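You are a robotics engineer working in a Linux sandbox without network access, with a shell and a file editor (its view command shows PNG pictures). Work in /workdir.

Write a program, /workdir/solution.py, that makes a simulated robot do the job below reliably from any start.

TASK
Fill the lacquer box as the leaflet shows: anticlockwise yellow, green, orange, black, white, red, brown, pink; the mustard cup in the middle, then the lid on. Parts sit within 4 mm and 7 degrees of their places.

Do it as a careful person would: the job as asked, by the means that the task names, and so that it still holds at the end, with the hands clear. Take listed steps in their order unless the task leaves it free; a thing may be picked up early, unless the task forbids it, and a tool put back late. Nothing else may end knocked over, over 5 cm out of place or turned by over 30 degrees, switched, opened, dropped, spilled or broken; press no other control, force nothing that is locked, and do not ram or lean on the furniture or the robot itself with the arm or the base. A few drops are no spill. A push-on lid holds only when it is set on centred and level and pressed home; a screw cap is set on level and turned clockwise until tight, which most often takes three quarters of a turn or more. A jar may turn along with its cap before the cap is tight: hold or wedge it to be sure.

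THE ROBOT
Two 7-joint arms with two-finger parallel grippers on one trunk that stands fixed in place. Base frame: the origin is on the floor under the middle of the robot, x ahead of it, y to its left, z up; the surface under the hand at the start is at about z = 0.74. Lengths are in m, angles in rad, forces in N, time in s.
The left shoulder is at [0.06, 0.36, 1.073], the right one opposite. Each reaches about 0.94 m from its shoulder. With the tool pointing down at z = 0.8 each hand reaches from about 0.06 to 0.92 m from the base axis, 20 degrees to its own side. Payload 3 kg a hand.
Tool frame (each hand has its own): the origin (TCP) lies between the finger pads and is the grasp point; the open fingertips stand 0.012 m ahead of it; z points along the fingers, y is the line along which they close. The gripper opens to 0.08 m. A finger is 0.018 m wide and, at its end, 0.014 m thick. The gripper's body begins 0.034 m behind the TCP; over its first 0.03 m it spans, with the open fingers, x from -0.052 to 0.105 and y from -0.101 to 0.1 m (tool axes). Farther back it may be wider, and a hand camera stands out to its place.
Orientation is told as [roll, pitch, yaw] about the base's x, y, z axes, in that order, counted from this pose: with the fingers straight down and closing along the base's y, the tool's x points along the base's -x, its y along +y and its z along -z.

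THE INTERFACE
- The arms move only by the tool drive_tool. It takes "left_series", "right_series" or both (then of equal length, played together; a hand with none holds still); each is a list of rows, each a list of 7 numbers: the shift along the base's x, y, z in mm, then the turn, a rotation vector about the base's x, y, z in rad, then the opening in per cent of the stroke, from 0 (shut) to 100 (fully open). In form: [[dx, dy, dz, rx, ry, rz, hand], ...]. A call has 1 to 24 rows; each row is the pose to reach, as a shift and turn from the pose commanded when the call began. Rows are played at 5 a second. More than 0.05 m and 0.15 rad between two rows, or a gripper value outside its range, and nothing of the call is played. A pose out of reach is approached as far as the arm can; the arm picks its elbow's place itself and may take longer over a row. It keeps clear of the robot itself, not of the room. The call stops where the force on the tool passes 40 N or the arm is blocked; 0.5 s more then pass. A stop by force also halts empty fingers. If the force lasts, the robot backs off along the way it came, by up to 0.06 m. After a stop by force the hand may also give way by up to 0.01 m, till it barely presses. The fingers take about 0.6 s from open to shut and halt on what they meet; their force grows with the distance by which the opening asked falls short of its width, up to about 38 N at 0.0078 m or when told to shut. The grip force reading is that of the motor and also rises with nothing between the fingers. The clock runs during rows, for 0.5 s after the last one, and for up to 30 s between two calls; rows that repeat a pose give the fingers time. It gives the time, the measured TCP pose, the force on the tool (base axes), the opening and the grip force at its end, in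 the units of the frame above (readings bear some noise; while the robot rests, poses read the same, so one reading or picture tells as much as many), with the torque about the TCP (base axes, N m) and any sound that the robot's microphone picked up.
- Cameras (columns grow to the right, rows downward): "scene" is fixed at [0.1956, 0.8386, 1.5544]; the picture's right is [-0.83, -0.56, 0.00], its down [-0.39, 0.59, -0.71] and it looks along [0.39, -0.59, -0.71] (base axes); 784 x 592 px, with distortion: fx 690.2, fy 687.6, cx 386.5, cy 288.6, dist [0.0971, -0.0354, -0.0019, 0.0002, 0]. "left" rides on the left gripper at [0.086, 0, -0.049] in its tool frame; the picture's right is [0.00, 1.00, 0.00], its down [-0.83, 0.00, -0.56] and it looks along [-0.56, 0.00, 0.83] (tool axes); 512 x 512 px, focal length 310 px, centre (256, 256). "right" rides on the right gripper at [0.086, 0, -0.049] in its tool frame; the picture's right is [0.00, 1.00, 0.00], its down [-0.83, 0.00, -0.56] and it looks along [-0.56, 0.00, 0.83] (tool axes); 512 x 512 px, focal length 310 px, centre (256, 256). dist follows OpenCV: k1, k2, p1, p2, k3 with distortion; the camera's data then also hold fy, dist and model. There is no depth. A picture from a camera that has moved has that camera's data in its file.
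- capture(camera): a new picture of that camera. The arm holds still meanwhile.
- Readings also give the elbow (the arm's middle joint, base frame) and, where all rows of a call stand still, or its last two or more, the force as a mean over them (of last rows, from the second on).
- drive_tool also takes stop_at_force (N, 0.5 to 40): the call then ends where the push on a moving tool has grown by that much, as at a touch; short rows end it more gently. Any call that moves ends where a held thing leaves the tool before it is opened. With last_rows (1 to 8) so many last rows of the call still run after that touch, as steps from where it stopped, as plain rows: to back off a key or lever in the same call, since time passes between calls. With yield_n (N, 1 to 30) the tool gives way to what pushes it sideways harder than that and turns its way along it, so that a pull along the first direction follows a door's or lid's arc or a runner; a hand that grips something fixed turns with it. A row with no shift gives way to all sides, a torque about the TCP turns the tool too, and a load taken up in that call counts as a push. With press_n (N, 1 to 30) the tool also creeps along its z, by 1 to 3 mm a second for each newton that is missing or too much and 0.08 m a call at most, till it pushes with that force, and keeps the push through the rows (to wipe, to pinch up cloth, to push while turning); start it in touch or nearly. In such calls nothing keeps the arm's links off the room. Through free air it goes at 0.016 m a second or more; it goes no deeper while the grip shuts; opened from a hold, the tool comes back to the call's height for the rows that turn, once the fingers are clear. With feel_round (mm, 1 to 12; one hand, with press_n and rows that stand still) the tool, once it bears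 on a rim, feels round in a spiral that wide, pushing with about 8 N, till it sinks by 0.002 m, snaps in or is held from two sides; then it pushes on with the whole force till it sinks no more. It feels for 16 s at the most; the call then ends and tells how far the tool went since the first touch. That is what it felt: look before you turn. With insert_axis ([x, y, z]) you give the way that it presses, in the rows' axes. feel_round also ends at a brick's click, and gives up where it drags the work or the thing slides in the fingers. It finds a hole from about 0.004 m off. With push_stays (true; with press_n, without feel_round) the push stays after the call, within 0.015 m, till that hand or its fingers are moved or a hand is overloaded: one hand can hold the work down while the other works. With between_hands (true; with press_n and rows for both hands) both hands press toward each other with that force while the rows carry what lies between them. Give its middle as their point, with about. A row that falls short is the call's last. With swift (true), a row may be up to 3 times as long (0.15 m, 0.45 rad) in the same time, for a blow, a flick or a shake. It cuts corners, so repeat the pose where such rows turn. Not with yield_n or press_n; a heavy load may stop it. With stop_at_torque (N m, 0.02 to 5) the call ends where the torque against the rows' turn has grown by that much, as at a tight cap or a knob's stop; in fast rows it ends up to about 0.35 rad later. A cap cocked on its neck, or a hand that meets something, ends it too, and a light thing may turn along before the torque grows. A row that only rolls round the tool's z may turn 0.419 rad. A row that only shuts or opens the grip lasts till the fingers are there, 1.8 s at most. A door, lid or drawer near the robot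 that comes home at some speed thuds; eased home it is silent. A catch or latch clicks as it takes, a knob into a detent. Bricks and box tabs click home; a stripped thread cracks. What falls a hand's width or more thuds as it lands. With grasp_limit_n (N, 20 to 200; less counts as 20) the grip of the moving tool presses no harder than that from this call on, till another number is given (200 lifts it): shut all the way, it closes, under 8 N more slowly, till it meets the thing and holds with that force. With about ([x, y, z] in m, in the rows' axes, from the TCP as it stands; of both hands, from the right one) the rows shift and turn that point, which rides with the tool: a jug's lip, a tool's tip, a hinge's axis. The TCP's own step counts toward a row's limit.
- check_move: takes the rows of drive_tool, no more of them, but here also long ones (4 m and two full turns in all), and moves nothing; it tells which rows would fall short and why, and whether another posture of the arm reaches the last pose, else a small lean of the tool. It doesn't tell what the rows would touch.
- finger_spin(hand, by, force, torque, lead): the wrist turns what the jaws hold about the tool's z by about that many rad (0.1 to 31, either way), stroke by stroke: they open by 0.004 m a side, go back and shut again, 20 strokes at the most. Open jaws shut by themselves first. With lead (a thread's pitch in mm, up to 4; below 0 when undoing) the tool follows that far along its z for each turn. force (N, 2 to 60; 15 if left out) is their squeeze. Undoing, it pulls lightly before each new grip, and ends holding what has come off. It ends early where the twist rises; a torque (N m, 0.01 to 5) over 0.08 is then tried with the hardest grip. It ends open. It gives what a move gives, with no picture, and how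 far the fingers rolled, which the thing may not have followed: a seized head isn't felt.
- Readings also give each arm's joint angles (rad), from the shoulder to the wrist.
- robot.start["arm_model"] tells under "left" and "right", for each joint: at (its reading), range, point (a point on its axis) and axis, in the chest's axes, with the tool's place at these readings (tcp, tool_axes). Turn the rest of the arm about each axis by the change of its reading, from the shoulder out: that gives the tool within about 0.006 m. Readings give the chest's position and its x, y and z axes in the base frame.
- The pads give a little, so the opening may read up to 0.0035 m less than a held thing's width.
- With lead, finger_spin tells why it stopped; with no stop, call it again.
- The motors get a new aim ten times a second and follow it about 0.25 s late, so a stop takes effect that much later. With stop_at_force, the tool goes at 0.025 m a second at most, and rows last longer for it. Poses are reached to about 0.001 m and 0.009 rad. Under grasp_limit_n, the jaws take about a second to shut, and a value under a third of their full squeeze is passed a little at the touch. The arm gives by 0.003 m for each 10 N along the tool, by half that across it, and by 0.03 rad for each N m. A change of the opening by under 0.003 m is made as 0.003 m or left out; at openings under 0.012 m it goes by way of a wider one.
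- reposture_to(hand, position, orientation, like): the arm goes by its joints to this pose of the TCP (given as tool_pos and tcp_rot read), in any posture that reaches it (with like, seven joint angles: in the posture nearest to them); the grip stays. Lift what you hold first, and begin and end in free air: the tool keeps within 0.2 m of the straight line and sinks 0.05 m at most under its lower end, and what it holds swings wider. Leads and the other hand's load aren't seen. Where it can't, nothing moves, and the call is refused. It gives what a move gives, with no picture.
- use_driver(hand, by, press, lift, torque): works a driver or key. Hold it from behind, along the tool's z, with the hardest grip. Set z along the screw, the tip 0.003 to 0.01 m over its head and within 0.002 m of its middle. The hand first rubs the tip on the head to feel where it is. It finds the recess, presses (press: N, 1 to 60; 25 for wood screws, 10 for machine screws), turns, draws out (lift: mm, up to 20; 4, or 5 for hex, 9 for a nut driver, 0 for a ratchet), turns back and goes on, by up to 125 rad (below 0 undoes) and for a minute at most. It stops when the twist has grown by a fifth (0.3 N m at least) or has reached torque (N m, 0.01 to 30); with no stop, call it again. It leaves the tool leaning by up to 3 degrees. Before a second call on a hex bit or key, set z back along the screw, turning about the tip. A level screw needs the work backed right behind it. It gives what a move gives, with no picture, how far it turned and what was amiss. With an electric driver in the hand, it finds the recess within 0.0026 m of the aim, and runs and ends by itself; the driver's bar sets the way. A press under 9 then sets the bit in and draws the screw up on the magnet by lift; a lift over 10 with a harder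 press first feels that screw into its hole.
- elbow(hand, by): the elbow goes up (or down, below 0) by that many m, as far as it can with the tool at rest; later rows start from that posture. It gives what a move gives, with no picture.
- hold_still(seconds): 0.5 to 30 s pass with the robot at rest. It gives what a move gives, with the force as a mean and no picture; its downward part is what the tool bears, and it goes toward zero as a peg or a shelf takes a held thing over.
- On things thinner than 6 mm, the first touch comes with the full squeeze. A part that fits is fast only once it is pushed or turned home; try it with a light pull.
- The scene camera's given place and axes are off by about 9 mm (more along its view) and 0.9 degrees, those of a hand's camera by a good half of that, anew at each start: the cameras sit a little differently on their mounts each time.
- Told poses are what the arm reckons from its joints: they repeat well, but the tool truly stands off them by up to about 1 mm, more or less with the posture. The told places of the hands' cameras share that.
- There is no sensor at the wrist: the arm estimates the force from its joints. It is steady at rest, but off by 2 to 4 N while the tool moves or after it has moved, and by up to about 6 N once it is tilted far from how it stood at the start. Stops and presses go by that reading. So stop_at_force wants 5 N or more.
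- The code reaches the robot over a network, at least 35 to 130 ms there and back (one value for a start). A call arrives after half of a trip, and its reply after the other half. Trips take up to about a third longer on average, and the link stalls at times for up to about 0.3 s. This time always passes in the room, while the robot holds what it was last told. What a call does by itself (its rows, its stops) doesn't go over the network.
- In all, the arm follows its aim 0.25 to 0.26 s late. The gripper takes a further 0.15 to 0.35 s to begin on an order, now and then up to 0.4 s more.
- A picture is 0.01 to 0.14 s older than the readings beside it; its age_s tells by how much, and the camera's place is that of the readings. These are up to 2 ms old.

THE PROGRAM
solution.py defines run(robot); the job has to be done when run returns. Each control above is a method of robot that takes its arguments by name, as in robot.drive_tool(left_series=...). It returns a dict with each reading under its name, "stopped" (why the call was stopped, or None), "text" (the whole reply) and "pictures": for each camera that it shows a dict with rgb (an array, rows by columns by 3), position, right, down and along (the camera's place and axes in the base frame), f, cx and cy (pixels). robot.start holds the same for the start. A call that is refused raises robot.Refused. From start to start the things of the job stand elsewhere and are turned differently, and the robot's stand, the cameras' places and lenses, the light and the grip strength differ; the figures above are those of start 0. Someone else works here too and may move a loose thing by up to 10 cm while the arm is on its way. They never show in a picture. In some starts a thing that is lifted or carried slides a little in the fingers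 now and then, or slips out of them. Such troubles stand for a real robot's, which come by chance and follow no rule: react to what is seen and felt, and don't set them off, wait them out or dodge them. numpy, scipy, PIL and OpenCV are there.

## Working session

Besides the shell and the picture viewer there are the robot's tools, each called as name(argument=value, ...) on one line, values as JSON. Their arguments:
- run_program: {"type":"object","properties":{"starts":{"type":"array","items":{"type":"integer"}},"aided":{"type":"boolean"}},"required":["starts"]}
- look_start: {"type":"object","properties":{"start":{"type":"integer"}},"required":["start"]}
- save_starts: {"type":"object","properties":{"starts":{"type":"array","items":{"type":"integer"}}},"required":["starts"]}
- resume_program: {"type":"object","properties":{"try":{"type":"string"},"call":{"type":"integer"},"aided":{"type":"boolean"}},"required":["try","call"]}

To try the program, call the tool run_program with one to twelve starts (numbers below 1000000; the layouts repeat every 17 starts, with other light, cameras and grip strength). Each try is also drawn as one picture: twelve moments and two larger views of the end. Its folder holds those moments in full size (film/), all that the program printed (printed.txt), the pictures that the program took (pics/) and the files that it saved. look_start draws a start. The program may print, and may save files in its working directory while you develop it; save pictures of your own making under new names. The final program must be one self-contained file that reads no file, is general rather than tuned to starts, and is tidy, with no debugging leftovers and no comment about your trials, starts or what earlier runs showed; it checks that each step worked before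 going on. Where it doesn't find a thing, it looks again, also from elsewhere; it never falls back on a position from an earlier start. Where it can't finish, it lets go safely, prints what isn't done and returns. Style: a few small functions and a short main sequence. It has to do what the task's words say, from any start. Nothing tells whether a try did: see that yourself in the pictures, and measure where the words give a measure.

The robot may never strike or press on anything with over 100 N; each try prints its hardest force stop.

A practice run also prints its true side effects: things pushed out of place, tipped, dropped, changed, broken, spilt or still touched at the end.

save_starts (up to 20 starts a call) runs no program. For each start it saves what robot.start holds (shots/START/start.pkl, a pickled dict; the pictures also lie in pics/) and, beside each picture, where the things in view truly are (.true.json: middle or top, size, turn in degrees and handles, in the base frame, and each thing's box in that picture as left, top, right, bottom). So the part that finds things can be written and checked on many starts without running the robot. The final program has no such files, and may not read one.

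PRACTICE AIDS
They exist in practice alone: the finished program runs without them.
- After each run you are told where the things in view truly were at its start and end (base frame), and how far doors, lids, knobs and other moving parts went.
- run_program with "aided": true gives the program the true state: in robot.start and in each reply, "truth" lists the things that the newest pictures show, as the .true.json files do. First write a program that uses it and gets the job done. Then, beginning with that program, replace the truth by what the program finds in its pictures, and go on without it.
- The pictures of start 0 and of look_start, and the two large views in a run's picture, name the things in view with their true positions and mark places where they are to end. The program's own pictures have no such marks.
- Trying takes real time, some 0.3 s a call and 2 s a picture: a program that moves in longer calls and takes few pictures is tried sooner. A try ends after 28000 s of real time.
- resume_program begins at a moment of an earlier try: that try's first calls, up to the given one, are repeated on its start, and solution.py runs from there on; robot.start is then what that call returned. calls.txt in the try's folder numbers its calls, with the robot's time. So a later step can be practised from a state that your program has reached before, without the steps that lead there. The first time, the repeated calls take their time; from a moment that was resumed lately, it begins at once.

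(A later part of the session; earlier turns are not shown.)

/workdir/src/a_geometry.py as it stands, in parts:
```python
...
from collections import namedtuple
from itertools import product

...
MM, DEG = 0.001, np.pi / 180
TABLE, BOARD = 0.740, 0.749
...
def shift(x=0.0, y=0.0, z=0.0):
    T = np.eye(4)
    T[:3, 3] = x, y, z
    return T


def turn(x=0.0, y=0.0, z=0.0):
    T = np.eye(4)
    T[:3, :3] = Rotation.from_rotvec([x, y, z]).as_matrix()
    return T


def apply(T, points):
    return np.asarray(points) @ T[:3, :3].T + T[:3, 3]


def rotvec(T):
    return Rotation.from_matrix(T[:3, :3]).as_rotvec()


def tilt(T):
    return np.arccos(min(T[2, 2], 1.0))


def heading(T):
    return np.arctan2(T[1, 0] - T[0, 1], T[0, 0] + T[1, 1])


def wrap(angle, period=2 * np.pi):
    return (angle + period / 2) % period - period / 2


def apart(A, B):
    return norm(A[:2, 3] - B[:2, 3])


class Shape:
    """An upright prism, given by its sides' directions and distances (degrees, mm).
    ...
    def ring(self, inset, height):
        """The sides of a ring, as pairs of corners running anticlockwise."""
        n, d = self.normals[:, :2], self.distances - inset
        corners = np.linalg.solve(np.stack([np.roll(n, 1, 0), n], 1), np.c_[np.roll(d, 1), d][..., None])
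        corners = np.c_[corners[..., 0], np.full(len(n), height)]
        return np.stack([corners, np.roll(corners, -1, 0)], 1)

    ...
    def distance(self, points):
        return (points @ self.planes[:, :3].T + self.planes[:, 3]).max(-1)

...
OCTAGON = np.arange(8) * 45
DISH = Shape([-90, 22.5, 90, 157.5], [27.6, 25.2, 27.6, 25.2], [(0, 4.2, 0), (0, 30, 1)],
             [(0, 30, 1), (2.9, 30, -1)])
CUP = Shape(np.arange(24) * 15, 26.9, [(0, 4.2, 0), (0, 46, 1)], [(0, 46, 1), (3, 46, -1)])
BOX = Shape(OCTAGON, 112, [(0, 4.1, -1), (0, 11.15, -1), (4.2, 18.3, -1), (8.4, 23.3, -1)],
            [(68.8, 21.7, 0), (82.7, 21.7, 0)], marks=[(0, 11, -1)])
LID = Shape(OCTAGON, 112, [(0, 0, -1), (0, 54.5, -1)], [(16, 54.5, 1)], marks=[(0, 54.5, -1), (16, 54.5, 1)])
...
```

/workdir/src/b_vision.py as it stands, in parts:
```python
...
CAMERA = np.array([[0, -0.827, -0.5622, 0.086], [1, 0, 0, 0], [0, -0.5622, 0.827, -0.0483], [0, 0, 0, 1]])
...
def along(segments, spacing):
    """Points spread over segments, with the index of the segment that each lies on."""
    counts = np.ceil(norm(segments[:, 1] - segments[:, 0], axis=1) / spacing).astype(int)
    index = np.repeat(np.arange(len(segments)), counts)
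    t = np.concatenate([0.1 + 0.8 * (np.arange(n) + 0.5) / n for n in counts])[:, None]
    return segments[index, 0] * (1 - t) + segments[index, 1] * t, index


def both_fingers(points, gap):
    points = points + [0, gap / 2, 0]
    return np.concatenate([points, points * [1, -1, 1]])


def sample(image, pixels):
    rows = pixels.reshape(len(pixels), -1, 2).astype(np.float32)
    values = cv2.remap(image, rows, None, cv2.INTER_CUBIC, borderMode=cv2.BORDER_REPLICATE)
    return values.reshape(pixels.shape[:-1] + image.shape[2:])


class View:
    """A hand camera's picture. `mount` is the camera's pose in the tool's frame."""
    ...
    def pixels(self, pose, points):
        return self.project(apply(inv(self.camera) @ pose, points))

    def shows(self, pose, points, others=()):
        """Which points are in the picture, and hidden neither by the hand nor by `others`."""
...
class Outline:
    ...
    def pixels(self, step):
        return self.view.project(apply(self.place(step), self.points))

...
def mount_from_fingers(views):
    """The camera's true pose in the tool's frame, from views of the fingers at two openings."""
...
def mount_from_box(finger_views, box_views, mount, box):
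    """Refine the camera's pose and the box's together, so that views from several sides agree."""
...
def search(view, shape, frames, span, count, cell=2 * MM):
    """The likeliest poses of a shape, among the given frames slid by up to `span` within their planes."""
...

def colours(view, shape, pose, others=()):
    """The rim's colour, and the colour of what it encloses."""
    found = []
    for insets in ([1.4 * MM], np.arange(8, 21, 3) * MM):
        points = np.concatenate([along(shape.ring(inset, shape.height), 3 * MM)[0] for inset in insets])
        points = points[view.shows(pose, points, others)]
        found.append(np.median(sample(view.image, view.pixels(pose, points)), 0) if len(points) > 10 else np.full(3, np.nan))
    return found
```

View /workdir/pics/a.png

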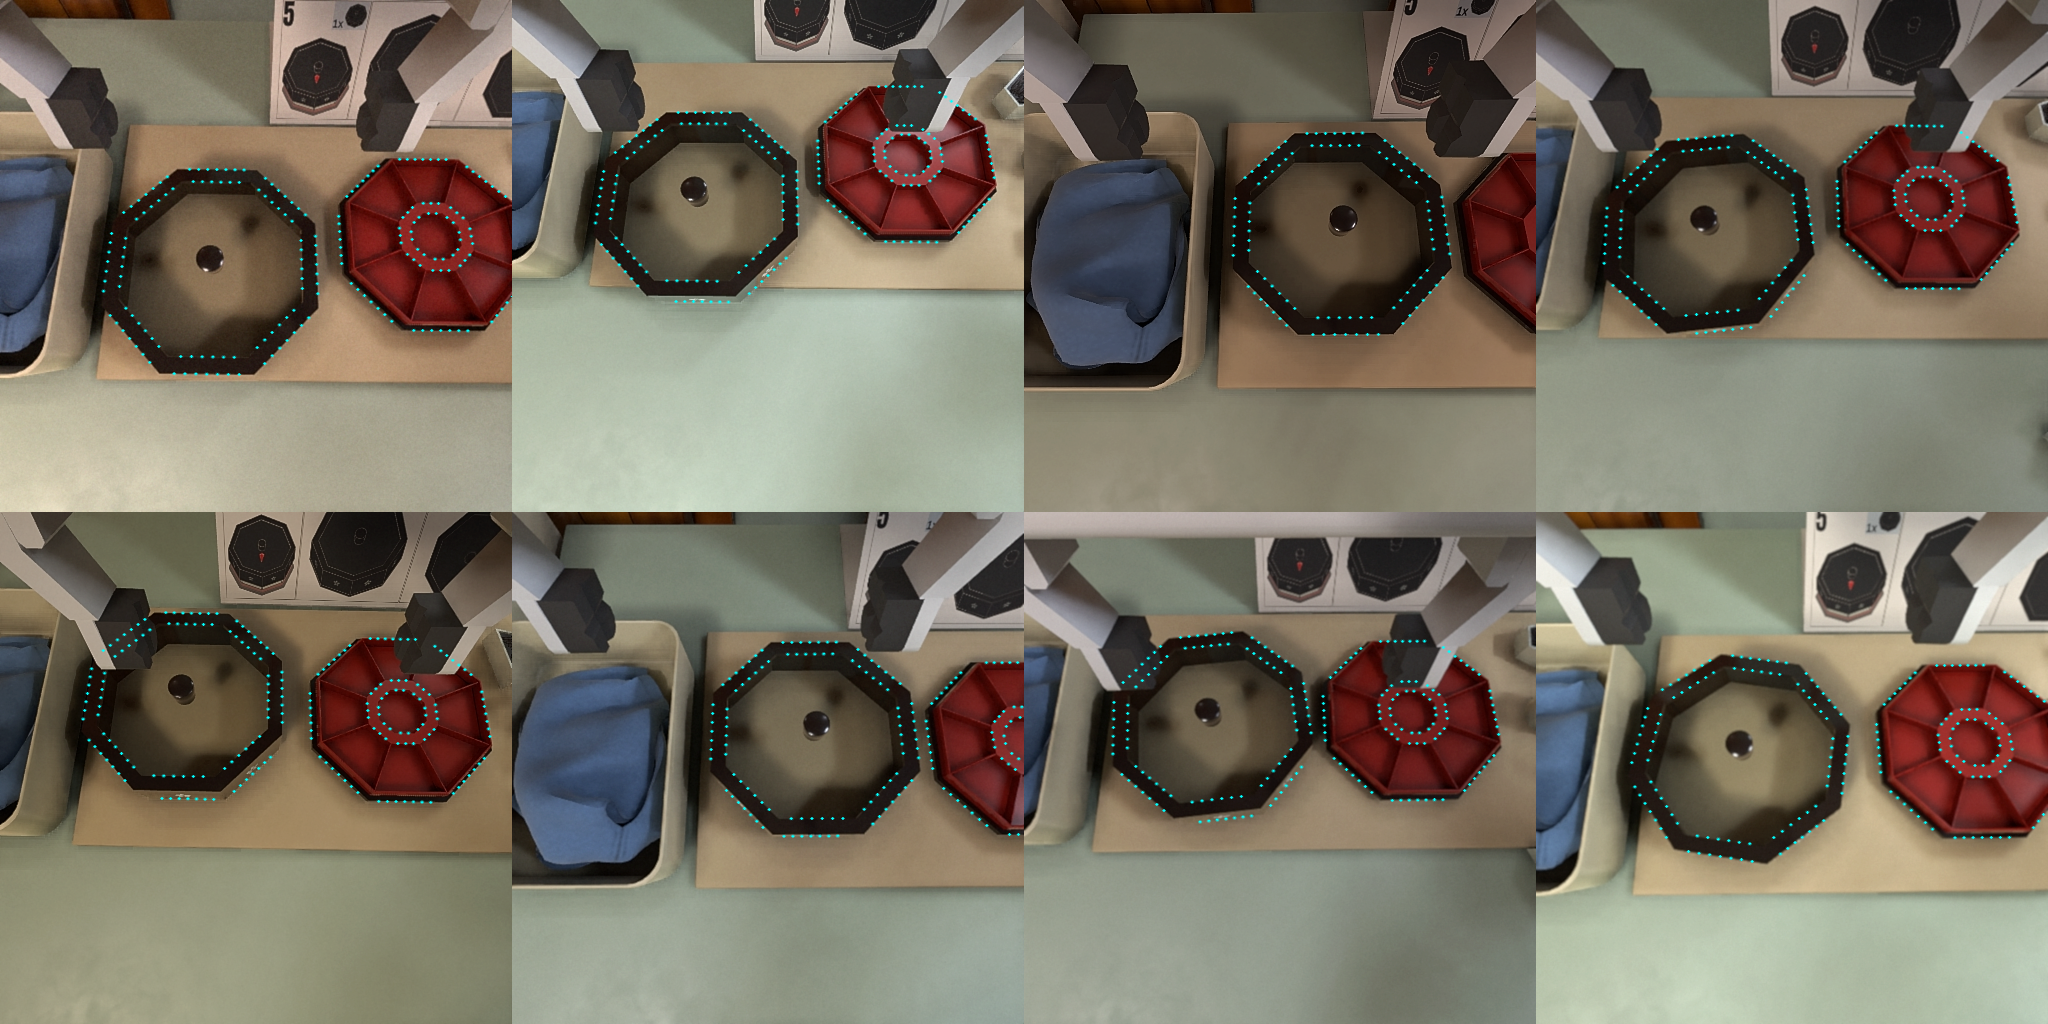

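```bash
cd /workdir
python3 - <<'E'
s=open('/workdir/src/a_geometry.py').read()
a=s.index('LID = ')
s=s[:a]+'''LID = Shape(OCTAGON, 112, [(0, 0, -1), (0, 54.5, -1)], [(0, 54.5, -1), (16, 54.5, 1)])
LEAFLET = Shape([0, 90, 180, 270], [153, 210, 153, 210], [(0, 60, 0)], marks=[(0, 60, 0)])

ANTICLOCKWISE = ["yellow", "green", "orange", "black", "white", "red", "brown", "pink"]
STEPS = ANTICLOCKWISE[0::2] + ANTICLOCKWISE[1::2] + ["cup", "lid"]  # the leaflet's order
SHAPES = {"box": BOX, "leaflet": LEAFLET, "lid": LID, "cup": CUP, **dict.fromkeys(ANTICLOCKWISE, DISH)}
FOODS = {  # square roots of red, green and blue, as shares of the white rim's
    "yellow": (0.96, 0.85, 0.51), "green": (0.58, 0.74, 0.51), "orange": (0.92, 0.64, 0.42),
    "black": (0.48, 0.45, 0.45), "white": (0.94, 0.92, 0.92), "red": (0.84, 0.45, 0.43),
    "brown": (0.67, 0.53, 0.46), "pink": (0.96, 0.81, 0.83)}


def seat(name, box):
    """Where a part belongs. The box's x axis points away from the robot, and yellow faces the robot."""
    floor = box @ shift(z=11 * MM)
    if name not in ANTICLOCKWISE:
        return floor
    return floor @ turn(z=(45 * ANTICLOCKWISE.index(name) - 90) * DEG) @ shift(y=-72.6 * MM)
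'''
open('/workdir/src/a_geometry.py','w').write(s)
s=open('/workdir/src/b_vision.py').read()
a=s.index('def colours(')
s=s[:a]+'''def food(view, shape, pose, others=()):
    """The colour of the food within a white rim; None if the rim is not white, or too little shows."""
    shades = []
    for insets in ([1.4 * MM], np.arange(8, 21, 3) * MM):
        points = np.concatenate([along(shape.ring(inset, shape.height), 3 * MM)[0] for inset in insets])
        points = points[view.shows(pose, points, others)]
        if len(points) < 10:
            return None
        shades.append(np.median(sample(view.image, view.pixels(pose, points)), 0))
    rim, inside = shades
    if rim.min() < max(0.8 * rim.max(), 0.45):
        return None
    misfit = np.log(np.array(list(FOODS.values())) * rim / np.maximum(inside, 0.01))
    misfit = norm(misfit - 0.6 * misfit.mean(1, keepdims=True), axis=1)
    return list(FOODS)[misfit.argmin()] if misfit.min() < 0.25 else None
'''
open('/workdir/src/b_vision.py','w').write(s)
E
cat > src/c_arm.py <<'E'


# ---------------------------------------------------------------- arms

DOWN = np.diag([-1.0, 1, -1, 1])
OPEN = 0.08


class Trouble(Exception):
    """The job cannot go on."""


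def hand_at(x, y, z, yaw=0.0, pitch=0.0):
    return shift(x, y, z) @ turn(z=yaw) @ turn(y=pitch) @ DOWN


@lru_cache
def hand_points(opening):
    """Points on the fingers, the gripper's body, its camera and the wrist, in the tool's frame."""
    fingers = [(x, y, z) for x in (-9.5, 0, 9.5) for y, z in
               ((0, 11), (14.3, 11), (0, 0), (15, -5), (20, -13), (25, -20), (32, -32))]
    body = [(x, y, z) for z in (-34, -70) for x in range(-52, 109, 16) for y in np.linspace(-101, 101, 13)
            if abs(x + 4) < 40 or abs(y) < 40]
    wrist = [(60 * np.cos(a), 60 * np.sin(a), z) for z in (-110, -160, -210) for a in OCTAGON * DEG]
    return np.r_[both_fingers(np.array(fingers) * MM, opening), np.array(body + wrist) * MM]


class Arm:
    def __init__(self, robot, side):
        self.robot, self.side, self.sign = robot, side, 1 if side == "left" else -1
        self.shoulder = np.array([0.06, 0.36 * self.sign, 1.073])
        self.rest = hand_at(0.42, 0.45 * self.sign, 1.0)
        self.mount, self.opening = CAMERA, OPEN
        self.read(robot.start)

    def read(self, reply):
        self.tool = shift(*reply[self.side + "_tool_pos"])
        self.tool[:3, :3] = Rotation.from_euler("xyz", reply[self.side + "_tcp_rot"]).as_matrix() @ DOWN[:3, :3]
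        self.gap = reply[self.side + "_finger_gap"]

    def mid_yaw(self, tool):
        """The hand's yaw at which its last joint is in the middle of its range."""
        x, y, _ = tool[:3, 3] - self.shoulder
        return np.arctan2(y, x) - self.sign * np.pi / 4

    def coordinates(self, tool):
        """A pose as its position, its lean about x and y, and the yaw that the wrist can get to."""
        level = tool @ DOWN
        axis = np.array([-level[1, 2], level[0, 2]])
        lean = axis * tilt(level) / max(norm(axis), 1e-9)
        return np.r_[tool[:3, 3], lean, self.mid_yaw(tool) + wrap(heading(level) - self.mid_yaw(tool))]

    def reaches(self, tool):
        back = self.shoulder - tool[:3, 3] + 0.207 * tool[:3, 2]
        up = back @ tool[:3, 2]
        stretch = np.hypot(up, norm(back - up * tool[:3, 2]) - 0.088)
        return 0.25 < stretch < 0.712 and abs(wrap(heading(tool @ DOWN) - self.mid_yaw(tool))) < 2.6

    def path(self, waypoints, stride=0.04):
        poses = [self.tool]
        for waypoint in waypoints:
            a, b = self.coordinates(poses[-1]), self.coordinates(waypoint)
            count = int(max(norm((b - a)[:3]) / stride, norm((b - a)[3:]) / 0.13)) + 1
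            poses += [shift(*c[:3]) @ turn(*c[3:5]) @ turn(z=c[5]) @ DOWN for c in np.linspace(a, b, count + 1)[1:]]
        return poses

    def drive(self, rows, **options):
        rows = [[*map(float, row), self.opening / OPEN * 100] for row in rows]
        reply = self.robot.drive_tool(**{self.side + "_series": rows}, **options)
        self.read(reply)
        return not reply["stopped"]

    def move(self, *waypoints, stride=0.04, **options):
        """Go through the waypoints. Tells whether the hand got to the last one unhindered."""
        poses = self.path(waypoints, stride)
        for k in range(0, len(poses) - 1, 23):
            rows = [np.r_[(pose - poses[k])[:3, 3] / MM, rotvec(pose @ inv(poses[k]))] for pose in poses[k + 1:k + 24]]
            if not self.drive(rows + rows[-1:], **options):
                return False
        off = inv(self.tool) @ waypoints[-1]
        return norm(off[:3, 3]) < 4 * MM and norm(rotvec(off)) < 3 * DEG

    def feel(self, *waypoints, force=8):
        """Move slowly, stopping at a touch."""
        return self.move(*waypoints, stride=3 * MM, stop_at_force=force)

    def jaws(self, opening):
        self.opening = opening
        self.drive(np.zeros((4, 6)))

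    def view(self):
        view = View(self.robot.capture(camera=self.side)["pictures"][self.side], self.mount, self.gap)
        self.tool = view.tool
        return view

    def calibrate(self):
        """Find how the camera sits on the hand, from its view of the fingers. Gives those views."""
        for x, y in (0.42, 0.22), (0.45, 0.38), (0.5, 0.05):
            self.move(hand_at(x, y * self.sign, 0.97, pitch=0.45))
            views = []
            for opening in 0.028, OPEN:
                self.jaws(opening)
                views.append(self.view())
            self.mount, agree = mount_from_fingers(views)
            if agree > 0.5:
                return views
        raise Trouble(f"the {self.side} camera does not show the fingers clearly")


Grip = namedtuple("Grip", "cost tool opening held")


def grips(shape):
    """Ways to take a shape, plainest first: the tool's pose on it, and its pose in the shut hand."""
    if shape is DISH:
        height, openings = 30, [(72, 0), (63, 0.5), (80, 0.3)]
        yaws = [(side, off, abs(off) / 10) for side in (0, 180) for off in (0, -10, 10, -20, 20)]
        yaws += [(90, 0, 6), (270, 0, 6)]
        offsets, leans = [0, -6, 6, -12, 12], range(-42, 43, 6)
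    elif shape is CUP:
        height, openings, offsets, leans = 46, [(72, 0), (63, 0.5)], [0], range(-36, 37, 6)
        yaws = [(side, 0, 0) for side in range(0, 360, 15)]
    else:
        height, openings, offsets, leans = 70, [(60, 0)], [0], [0]
        yaws = [(side, 0, 0) for side in range(0, 360, 45)]
    found = []
    for (side, off, cost), x, lean in product(yaws, offsets, leans):
        square = turn(z=side * DEG) @ shift(x * MM, 0, height * MM) @ turn(y=lean * DEG) @ DOWN
        tool, held = turn(z=off * DEG) @ square, inv(square)
        found += [Grip(cost + extra + (x / 7) ** 2 + abs(lean) / 8, tool, opening * MM, held) for opening, extra in openings]
    return sorted(found, key=lambda grip: grip.cost)


GRIPS = {shape: grips(shape) for shape in (DISH, CUP, LID)}
E
cat > src/d_scene.py <<'E'


# ---------------------------------------------------------------- what stands where

LOOSE = np.array([7 * MM, 7 * MM, 6 * MM, 0.15, 0.15, 0.1])
LEVEL = np.array([7 * MM, 7 * MM, 1 * MM, 0.003, 0.003, 0.05])
NEAR = np.array([3 * MM, 3 * MM, 3 * MM, 0.06, 0.06, 0.05])


def raised(pose, by):
    return shift(z=by) @ pose


def upright(pose, z=None):
    return shift(*pose[:2, 3], pose[2, 3] if z is None else z) @ turn(z=heading(pose))


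def gaze(view):
    """The point at the dishes' height in the middle of a picture."""
    eye, ahead = view.camera[:3, 3], view.camera[:3, 2]
    return eye + ahead * (BOARD + DISH.height - eye[2]) / min(ahead[2], -0.5)


def genuine(view, name, found, others):
    """Whether a fit is good enough, and of the right colours, to be the thing of that name."""
    shape = SHAPES[name]
    if shape in (DISH, CUP):
        return found.agree > 0.8 and food(view, shape, found.pose, others) in (
            ("yellow", "orange") if shape is CUP else (name,))
    return found.agree > (0.7 if shape is BOX else 0.6)


def candidates(view, shape):
    """Rough poses in a view at which that shape may stand, and how far they may be off."""
    x, y, _ = gaze(view)
    if shape is LEAFLET:
        frames = [shift(x, view.camera[1, 3], TABLE) @ turn(y=-60 * DEG) @ shift(0.153, 0, -shape.height)
                  for x in np.arange(0.75, 1.05, 0.006)]
        return search(view, shape, frames, 0.15, 2, 4 * MM)
    yaws = {DISH: range(0, 360, 6), CUP: [0]}.get(shape, range(-21, 24, 3))
    frames = [shift(x, y, BOARD - (3 * MM if shape in (DISH, CUP) else 0)) @ turn(z=yaw * DEG) for yaw in yaws]
    span = min(1.1 * (view.camera[2, 3] - BOARD), 0.3)
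    return search(view, shape, frames, span, *{DISH: (14, 2 * MM), CUP: (5, 2 * MM)}.get(shape, (2, 3 * MM)))


class Scene:
    """The things' poses as last seen. `missing` names those that are yet to be found, or found again."""

    def __init__(self):
        self.poses, self.missing = {}, set(SHAPES)

    def others(self, *names):
        return [(SHAPES[name], pose) for name, pose in self.poses.items() if name not in names and name not in self.missing]

    def discover(self, view, names):
        """Search a whole view for the missing ones among these things."""
        for shape in dict.fromkeys(SHAPES[name] for name in names if name in self.missing):
            for score, guess in candidates(view, shape):
                wanted = [name for name in names if name in self.missing and SHAPES[name] is shape]
                if wanted and score > (0.28 if shape is DISH else 0.45):
                    others = self.others()
                    found = fit(view, shape, guess, LOOSE if shape in (DISH, CUP) else LEVEL, others, tries=6)
                    for name in wanted:
                        if found.shown > 0.75 and genuine(view, name, found, others):
                            self.poses[name] = found.pose
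                            self.missing.remove(name)

    def refresh(self, view, name, play=NEAR, held=()):
        """Measure a thing anew. Tells whether it was seen; it goes missing if its place shows without it."""
        shape, others = SHAPES[name], self.others(name) + list(held)
        found = fit(view, shape, self.poses[name], play, others)
        if found.shown > 0.25 and genuine(view, name, found, others):
            self.poses[name] = found.pose
            return True
        if found.shown > 0.7 and found.agree < 0.6:
            self.missing.add(name)
        return False

    def clearance(self, points, *but):
        """How far the points are from the board and from all things but those named."""
        middle = points.mean(0)
        return min([points[:, 2].min() - BOARD + 5 * MM] + [
            shape.distance(apply(inv(pose), points)).min() for shape, pose in self.others(*but)
            if norm(pose[:3, 3] - middle) < 0.22 + 1.5 * shape.distances.max()])

    def seated(self, name):
        if name in self.missing:
            return False
        off = inv(seat(name, self.poses["box"])) @ self.poses[name]
        period = {DISH: 2 * np.pi, LID: np.pi / 4, CUP: 1e-3}[SHAPES[name]]
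        top = apply(off, [0, 0, SHAPES[name].height / 2])
        return (norm(top[:2]) < 3.5 * MM and abs(off[2, 3]) < 4 * MM and tilt(off) < 4 * DEG
                and abs(wrap(heading(off), period)) < 5 * DEG)
E
cat > src/e_job.py <<'E'


# ---------------------------------------------------------------- the job

Plan = namedtuple("Plan", "name arm grip spot")  # spot: where it is set aside; None to set it in its place
CRUISE = 0.875


class Job:
    def __init__(self, robot):
        self.left, self.right = Arm(robot, "left"), Arm(robot, "right")
        self.scene, self.done, self.failed = Scene(), set(), []
        self.load = None

    # ---- moving about

    def travel(self, arm, goal, height=CRUISE):
        """Up, across and down to the goal, round the leaflet, with the other arm out of the way."""
        other = self.right if arm is self.left else self.left
        if goal is not arm.rest and apart(other.tool, other.rest) > 0.02:
            self.travel(other, other.rest)
        start, end = (raised(pose, max(height - pose[2, 3], 0)) for pose in (arm.tool, goal))
        routes = [[start, end, goal]] + [[start, shift(-back) @ start, shift(-back) @ end, end, goal] for back in (0.08, 0.16)]
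        for route in routes:
            if "leaflet" in self.scene.missing or all(
                    LEAFLET.distance(apply(inv(self.scene.poses["leaflet"]) @ pose, hand_points(OPEN))).min() > 0.01
                    for pose in arm.path(route[:-1])[3:]):
                break
        return arm.move(*route)

    def look_at(self, arm, x, y, yaw=0.0, height=0.27):
        """A view from above with that spot in it."""
        for slant in np.arange(0.2, 0.9, 0.1):
            tool = hand_at(0, 0, 0, yaw, 0.596 - slant)
            ray = (tool @ CAMERA @ turn(x=0.14))[:3, 2]
            tool[:3, 3] = [x, y, BOARD] + ray * height / ray[2] - (tool @ CAMERA)[:3, 3]
            if arm.reaches(tool):
                break
        self.travel(arm, tool)
        return arm.view()

    # ---- finding things

    def prepare(self):
        """Calibrate the cameras, and find the box and the leaflet."""
        scene, left = self.scene, self.left
        for arm in left, self.right:
            arm.move(arm.rest)
        self.right.calibrate()
        self.right.move(self.right.rest)
        finger_views = left.calibrate()
        self.find(["box"])
        views = [self.look_at(left, *scene.poses["box"][:2, 3], yaw, 0.24) for yaw in (-2.0, 0.0)]
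        mount, box, agree = mount_from_box(finger_views, views, left.mount, upright(scene.poses["box"], BOARD))
        if agree > 0.6:
            left.mount, scene.poses["box"] = mount, box
        for back, side in (0.1, 0), (0.15, -0.1), (0.15, 0.1), (0.2, 0):
            self.travel(left, hand_at(box[0, 3] - back, box[1, 3] + side, 0.98, pitch=-0.6))
            scene.discover(left.view(), ["leaflet"])
            if "leaflet" not in scene.missing:
                return
        raise Trouble("the leaflet is not to be found")

    def find(self, names=SHAPES):
        """Look for the missing things: first where they last were, then all over the table."""
        scene = self.scene
        spots = [scene.poses[name][:2, 3] for name in names if name in scene.missing and name in scene.poses]
        spots += [(0.7, 0.2), (0.66, 0.47), (0.76, -0.06), (0.48, -0.03), (0.72, -0.22),
                  (0.45, 0.25), (0.85, 0.02), (0.55, -0.2), (0.62, 0.06), (0.5, 0.5), (0.85, -0.18)]
        for yaw, (x, y) in product((0.0, 0.8, -0.8), spots):
            if scene.missing.isdisjoint(names):
                return
            scene.discover(self.look_at(self.left if y > 0.1 else self.right, x, y, yaw), names)
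        raise Trouble("not found: " + ", ".join(scene.missing.intersection(names)))

    def look_round(self, arm, name):
        """Measure a thing and its loose neighbours anew. Tells whether it was seen and none has gone."""
        scene, view = self.scene, arm.view()
        play = {DISH: LOOSE, CUP: LOOSE * [1, 1, 1, 1, 1, 1e-3], LID: LOOSE * [1, 1, 1, 0.2, 0.2, 0.5]}
        seen = scene.refresh(view, name, play[SHAPES[name]])
        for other in STEPS[:-1]:
            if other != name and other not in self.done and apart(scene.poses[other], scene.poses[name]) < 0.13:
                scene.refresh(view, other)
        if not seen:
            scene.missing.add(name)
        return not scene.missing

    # ---- planning

    def room(self, arm, pose, tool, opening, *but):
        """The hand's clearance at a grip on a thing at `pose` and on the way there; 0 if out of reach."""
        tools = [pose @ shift(z=up) @ tool for up in (0, 0.012, 0.03, 0.07)]
        if not (arm.reaches(tools[0]) and arm.reaches(tools[-1])):
            return 0.0
        return min(self.scene.clearance(apply(tool, hand_points(opening)), *but) for tool in tools)

    def place_for(self, name, held):
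        """The part's place, turned (if it is round or eight-sided) to suit the left hand."""
        place = seat(name, self.scene.poses["box"])
        period = {DISH: 2 * np.pi, LID: np.pi / 4, CUP: 1e-3}[SHAPES[name]]
        yaw = heading(place @ inv(held) @ DOWN)
        return place @ turn(z=period * np.round(-yaw / period))

    def fits_in(self, name, held):
        opening = 0.062 if name != "lid" else 0.04
        return self.room(self.left, self.place_for(name, held), inv(held), opening, name) > 1 * MM

    def free_spot(self, name, arm, held):
        """A pose on the table before the box where this hand can leave a thing, and the left can take it."""
        scene, shape = self.scene, SHAPES[name]
        x, y, _ = scene.poses["box"][:3, 3]
        spots = [shift(x - back, side, TABLE) for back in (0.26, 0.31) for side in np.arange(-0.12, 0.4, 0.04)]
        spots = [spot for spot in spots if scene.clearance(apply(spot, [[0, 0, 0.04], [0, 0, 0.06]]) + [0, 0, 0], name) >= 0
                 and min(other.distance(apply(inv(pose) @ spot, [0, 0, 0.02])) for other, pose in scene.others(name)) > 0.085]
        square = [grip for grip in GRIPS[shape] if grip.cost == 0]
        for spot in sorted(spots, key=lambda spot: apart(spot, scene.poses[name]) + apart(spot, scene.poses["box"])):
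            for yaw in sorted(np.arange(-180, 180, 30) * DEG, key=abs):
                pose = spot @ turn(z=yaw - heading(inv(held) @ DOWN))
                if self.room(arm, pose, inv(held), 0.07, name) > 5 * MM and any(
                        self.room(self.left, pose, grip.tool, grip.opening, name) > 8 * MM and self.fits_in(name, grip.held)
                        for grip in square):
                    return pose
        return None

    def plan(self, name, aside=False, arms=None):
        """The best way to move a thing: straight to its place if the left hand can, else to a free spot."""
        pose, best, least = self.scene.poses[name], None, np.inf
        for grip, arm in product(GRIPS[SHAPES[name]], arms or (self.left, self.right)):
            if grip.cost >= least:
                break
            room = self.room(arm, pose, grip.tool, grip.opening) if name != "lid" else self.room(arm, pose, grip.tool, grip.opening, name)
            if room < 1.5 * MM:
                continue
            tool = pose @ grip.tool
            cost = grip.cost + 5 * max(1 - room / 0.007, 0) + 0.1 * norm(arm.coordinates(tool)[5] - arm.coordinates(arm.tool)[5])
            cost += 1.5 * sum(norm(inv(tool) @ old - np.eye(4)) < 0.1 for old in self.failed)
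            direct = not aside and arm is self.left and grip.cost < 2.5 and cost < least and self.fits_in(name, grip.held)
            cost += 0 if direct else 3
            if cost < least:
                spot = None if direct else self.free_spot(name, arm, grip.held)
                if direct or spot is not None:
                    best, least = Plan(name, arm, grip, spot), cost
        return best

    def next_move(self, name):
        """A plan for that thing, or for a neighbour that is in its way."""
        poses = self.scene.poses
        neighbours = sorted(set(STEPS[:-1]) - {name}, key=lambda other: apart(poses[other], poses[name]))
        for other in [name] + neighbours[:3]:
            plan = self.plan(other, aside=other != name)
            if plan:
                return plan
        raise Trouble(f"no way to take {name}")

    # ---- taking and setting down

    def held_pose(self, arm, name, held, view):
        """Measure how the thing sits in the fingers; None if it is not there."""
        if arm.gap < 0.01:
            return None
        found = fit(view, SHAPES[name], view.tool @ held, LOOSE * [1, 1, 1, 1, 1, 1e-3 if name == "cup" else 1], tries=16)
        return inv(view.tool) @ found.pose if found.agree > (0.5 if name == "lid" else 0.7) else None

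    def take(self, plan):
        """Close in on the thing, measuring it on the way, and grip it. Gives the plan that was carried out."""
        name, arm, poses = plan.name, plan.arm, self.scene.poses
        arm.opening = plan.grip.opening
        for _ in range(3):
            self.travel(arm, poses[name] @ shift(z=0.085) @ plan.grip.tool)
            if not self.look_round(arm, name):
                return None
            if self.room(arm, poses[name], plan.grip.tool, plan.grip.opening, *[name] * (name == "lid")) > 1.5 * MM:
                break
            plan = self.plan(name, plan.spot is not None, [arm])
            if not plan:
                return None
            arm.opening = plan.grip.opening
        arm.move(poses[name] @ shift(z=0.035) @ plan.grip.tool)
        if not self.look_round(arm, name):
            return None
        if not arm.feel(*(poses[name] @ shift(z=up) @ plan.grip.tool for up in (0.02, 0))):
            self.failed.append(poses[name] @ plan.grip.tool)
            return None
        arm.jaws(0)
        self.load = arm
        self.done.discard(name)
        return plan

    def carry(self, plan):
        """Bring the held thing over its goal and lower it there. Tells whether it came to rest as meant."""
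        name, arm, scene = plan.name, plan.arm, self.scene
        held = self.held_pose(arm, name, plan.grip.held, arm.view())
        if held is None:
            return False
        clear = BOARD + (0.075 if name == "lid" else 0.062)
        for _ in range(4):
            goal = self.place_for(name, held) if plan.spot is None else plan.spot
            over = upright(goal, clear) @ inv(held)
            self.travel(arm, over, over[2, 3])
            view = arm.view()
            held = self.held_pose(arm, name, held, view)
            if held is None:
                return False
            if plan.spot is None:
                if name != "lid":
                    scene.missing.add(name)
                    scene.refresh(view, "box", LEVEL * [0.2, 0.2, 0.5, 1, 1, 0.1], [(SHAPES[name], view.tool @ held)])
                goal = self.place_for(name, held)
            arm.feel(*(raised(goal, up) @ inv(held) for up in (clear - goal[2, 3] - 5 * MM, -1 * MM)))
            view = arm.view()
            held = self.held_pose(arm, name, held, view)
            if held is None:
                return False
            scene.poses[name] = view.tool @ held
            if abs(scene.poses[name][2, 3] - goal[2, 3]) < 4 * MM:
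                return True
        return False

    def let_go(self, arm, name):
        arm.jaws(min(arm.gap + 0.01, OPEN) if arm.gap > 0.01 else 0.06)
        self.load = None
        arm.move(raised(arm.tool, 0.03), raised(arm.tool, 0.085))
        self.scene.missing.discard(name)
        if not self.scene.refresh(arm.view(), name):
            self.scene.missing.add(name)

    def put_in_place(self, name):
        for _ in range(10):
            self.find()
            if self.scene.seated(name):
                self.done.add(name)
                return
            plan = self.take(self.next_move(name))
            if plan:
                self.carry(plan)
                self.let_go(plan.arm, plan.name)
        raise Trouble(f"{name} would not go into its place")


def run(robot):
    job = Job(robot)
    try:
        job.prepare()
        for name in STEPS:
            job.put_in_place(name)
    except Trouble as trouble:
        print(trouble)
    for arm in job.left, job.right:
        job.travel(arm, arm.rest)
E
sed -i 's/^from itertools import product/from functools import lru_cache\nfrom itertools import product/' src/a_geometry.py
cat > dev/tail.py <<'E'


# ======================= DEV LOGGING (not in the final file)
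import pickle as _pk, time as _time, traceback as _tb
_NAMES={'egg yolk dish':'yellow','cucumber dish':'green','carrot dish':'orange','mushroom dish':'black','radish dish':'white','red pepper dish':'red','beef dish':'brown','shrimp dish':'pink','mustard cup':'cup','lacquer lid':'lid','lacquer box':'box','platter leaflet':'leaflet'}
_S=dict(n=0,truth={},t=0,views=[],ev=[]); _f=None
def _log(*a):
    print(f"[{_S['n']} {_S['t']:.0f}s]",*a,file=_f,flush=True)
def _event(s): _S['ev'].append(s); _log('EVENT',s)
def _p(T): return f"({T[0,3]*1e3:.1f},{T[1,3]*1e3:.1f},{T[2,3]*1e3:.1f} y{heading(T)/DEG:.1f} t{tilt(T)/DEG:.1f})"
def _err(name,T):
    t=_S['truth'].get(name)
    if not t or name=='leaflet': return ''
    e=(apply(T,[0,0,t['size'][2]/2])-t['centre'])*1e3; per={DISH:360,CUP:1e-3}.get(SHAPES[name],45)
    return f"err({e[0]:.1f},{e[1]:.1f},{e[2]:.1f} y{wrap(heading(T)/DEG-t['yaw'],per):.1f} t{t.get('tilt') or 0})"
class _Proxy:
    def __init__(s,r): s.r=r; s.start=r.start; s.Refused=r.Refused
    def __getattr__(s,k):
        def call(**kw):
            r=getattr(s.r,k)(**kw); _S['n']+=1; _S['t']=r.get('time',_S['t'])
            if k=='capture':
                _S['truth']={_NAMES[t['name']]:t for t in r.get('truth') or [] if t['name'] in _NAMES}; _S['pic']=r['pictures'][kw['camera']]
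            else:
                side='left' if 'left_series' in kw else 'right'
                if r['stopped'] or 'short' in r['text'] or 'sound' in r['text'] or 'heard' in r['text']: _log('  call',side,'stopped:',r['stopped'],'|',[l for l in r['text'].split('\n') if not l.startswith(('left_','right_','chest','time'))],'F',r[side+'_contact_force'])
                _S['last']=r
            return r
        return call
def _wrap(cls,name,after):
    old=getattr(cls,name)
    def new(s,*a,**k):
        r=old(s,*a,**k); after(s,r,*a,**k); return r
    setattr(cls,name,new)
def _view(s,v):
    v.no=len(_S['views']); _S['views'].append(dict(pic={**_S['pic'],'rgb':cv2.imencode('.png',_S['pic']['rgb'])[1]},mount=s.mount,gap=s.gap,side=s.side,truth=_S['truth'],fits=[],call=_S['n']))
_wrap(Arm,'view',_view)
_oldfit=fit
def fit(view,shape,guess,play,others=(),**k):
    r=_oldfit(view,shape,guess,play,others,**k); _S['fit']=r
    key=lambda sh:[n for n in SHAPES if SHAPES[n] is sh][0]
    _S['views'][view.no]['fits'].append((key(shape),guess,np.array(play),[(key(a),b) for a,b in others],tuple(r))); return r
def _q(): return f"q{_S['fit'].agree:.2f} v{_S['fit'].shown:.2f}"
_wrap(Scene,'refresh',lambda s,r,view,name,*a,**k:_log(f'  v{view.no} refresh',name,r,_q(),_p(_S['fit'].pose),_err(name,_S['fit'].pose),'MISSING' if name in s.missing else ''))
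_olddisc=Scene.discover
def _disc(s,view,names):
    m=set(s.missing); _olddisc(s,view,names); _log(f' v{view.no} discover',*[f"{n}{_p(s.poses[n])}{_err(n,s.poses[n])}" for n in m-s.missing],'left:',sorted(s.missing&set(names)))
Scene.discover=_disc
def _held(s,r,arm,name,held,view):
    if r is None: _event(f'v{view.no} not held {name} gap {arm.gap} {_q()}')
    else: _log(f'  v{view.no} held',name,_q(),'gap',arm.gap,'change',_p(inv(held)@r),'at',_p(view.tool@r),_err(name,view.tool@r))
_wrap(Job,'held_pose',_held)
_wrap(Job,'plan',lambda s,r,name,*a,**k:_log('PLAN',name,r and f"{r.arm.side} cost {r.grip.cost:.1f} grip {_p(r.grip.tool@DOWN)} open {r.grip.opening} spot {r.spot is not None and _p(r.spot)}"))
_wrap(Job,'take',lambda s,r,p:r or _event('take failed '+p.name))
_wrap(Job,'carry',lambda s,r,p:r or _event('carry failed '+p.name))
_wrap(Job,'put_in_place',lambda s,r,n:_log('DONE',n,_p(inv(seat(n,s.scene.poses['box']))@s.scene.poses[n])))
_wrap(Arm,'move',lambda s,r,*w,**k:(r and not k) or _log('  move',s.side,r,k,'off',_p(inv(w[-1]@DOWN)@s.tool@DOWN),'F',_S['last'][s.side+'_contact_force']))
for _n in ('mount_from_fingers','mount_from_box'):
    def _mk(old,n):
        def new(*a):
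            r=old(*a); D=inv(CAMERA)@r[0]; _log(n,(D[:3,3]*1e3).round(1),(rotvec(D)/DEG).round(2),round(r[-1],2),*([_p(r[1]),_err('box',r[1])] if len(r)>2 else [])); return r
        return new
    globals()[_n]=_mk(globals()[_n],_n)
_run=run
def run(robot):
    global _f
    _f=open('log.txt','w'); t=_time.process_time()
    try: _run(_Proxy(robot))
    except Exception: _log(_tb.format_exc()); print('CRASH',_tb.format_exc()[-300:])
    _pk.dump(_S['views'],open('views.pkl','wb')); print('cpu',round(_time.process_time()-t),'events:',_S['ev'][:6])
E
cat > dev/build.sh <<'E'
cd /workdir; if [ "$1" = final ]; then cat src/*.py > solution.py; else cat src/*.py dev/tail.py $1 > solution.py; fi; python3 -c "import solution" && wc -l solution.py
E
sh dev/build.sh
```

```text
912 solution.py
```

run_program(starts=[0], aided=true)

```text
start 0: the program ran to its end; ended at 743 s after 427 calls; force stops 0; side effects: none; picture: runs/006_start0/film.png
truly, at the start (base frame, m): egg yolk dish middle [0.674, 0.019, 0.764], turned -174.0 degrees; cucumber dish middle [0.771, -0.118, 0.764], turned 21.0 degrees; carrot dish middle [0.522, 0.011, 0.764], turned -14.0 degrees; mushroom dish middle [0.772, 0.09, 0.764], turned 0.0 degrees; radish dish middle [0.538, 0.09, 0.764], turned 0.0 degrees; red pepper dish middle [0.636, -0.156, 0.762], turned 70.0 degrees; beef dish middle [0.538, -0.084, 0.764], turned 0.0 degrees; shrimp dish middle [0.772, 0.003, 0.764], turned 0.0 degrees; mustard cup middle [0.655, 0.09, 0.772], turned -90.0 degrees; lacquer lid middle [0.617, 0.54, 0.788], turned -74.0 degrees; lacquer box middle [0.655, 0.275, 0.761], turned -90.0 degrees; beige platter board middle [0.655, 0.265, 0.744], turned -90.0 degrees; platter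 leaflet middle [0.932, 0.241, 0.873], turned -89.0 degrees
truly, at the end (base frame, m): egg yolk dish middle [0.584, 0.275, 0.774], turned -90.0 degrees; cucumber dish middle [0.605, 0.224, 0.774], turned -46.0 degrees; carrot dish middle [0.396, 0.239, 0.755], turned -1.0 degrees; mushroom dish middle [0.707, 0.224, 0.774], turned 45.0 degrees; radish dish middle [0.728, 0.275, 0.774], turned 89.0 degrees; red pepper dish middle [0.708, 0.327, 0.774], turned 135.0 degrees; beef dish middle [0.656, 0.349, 0.774], turned -180.0 degrees; shrimp dish middle [0.605, 0.326, 0.774], turned -135.0 degrees; mustard cup middle [0.657, 0.276, 0.782], turned -94.0 degrees; lacquer lid middle [0.662, 0.276, 0.808], turned -91.0 degrees; lacquer box middle [0.656, 0.276, 0.761], turned -90.0 degrees; beige platter board middle [0.655, 0.265, 0.744], turned -90.0 degrees
truly, parts that move: hall end sliding door slides from 660 (shut) to 0 (open) mm: 0 at the start, 0 to 0 on the way, 0 at the end
not found: lid
cpu 58 events: ['take failed yellow', 'v49 not held yellow gap 0.0547 q0.67 v0.69', 'carry failed yellow', 'take failed white', 'take failed pink', 'v119 not held pink gap 0.0547 q0.66 v0.75']
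```

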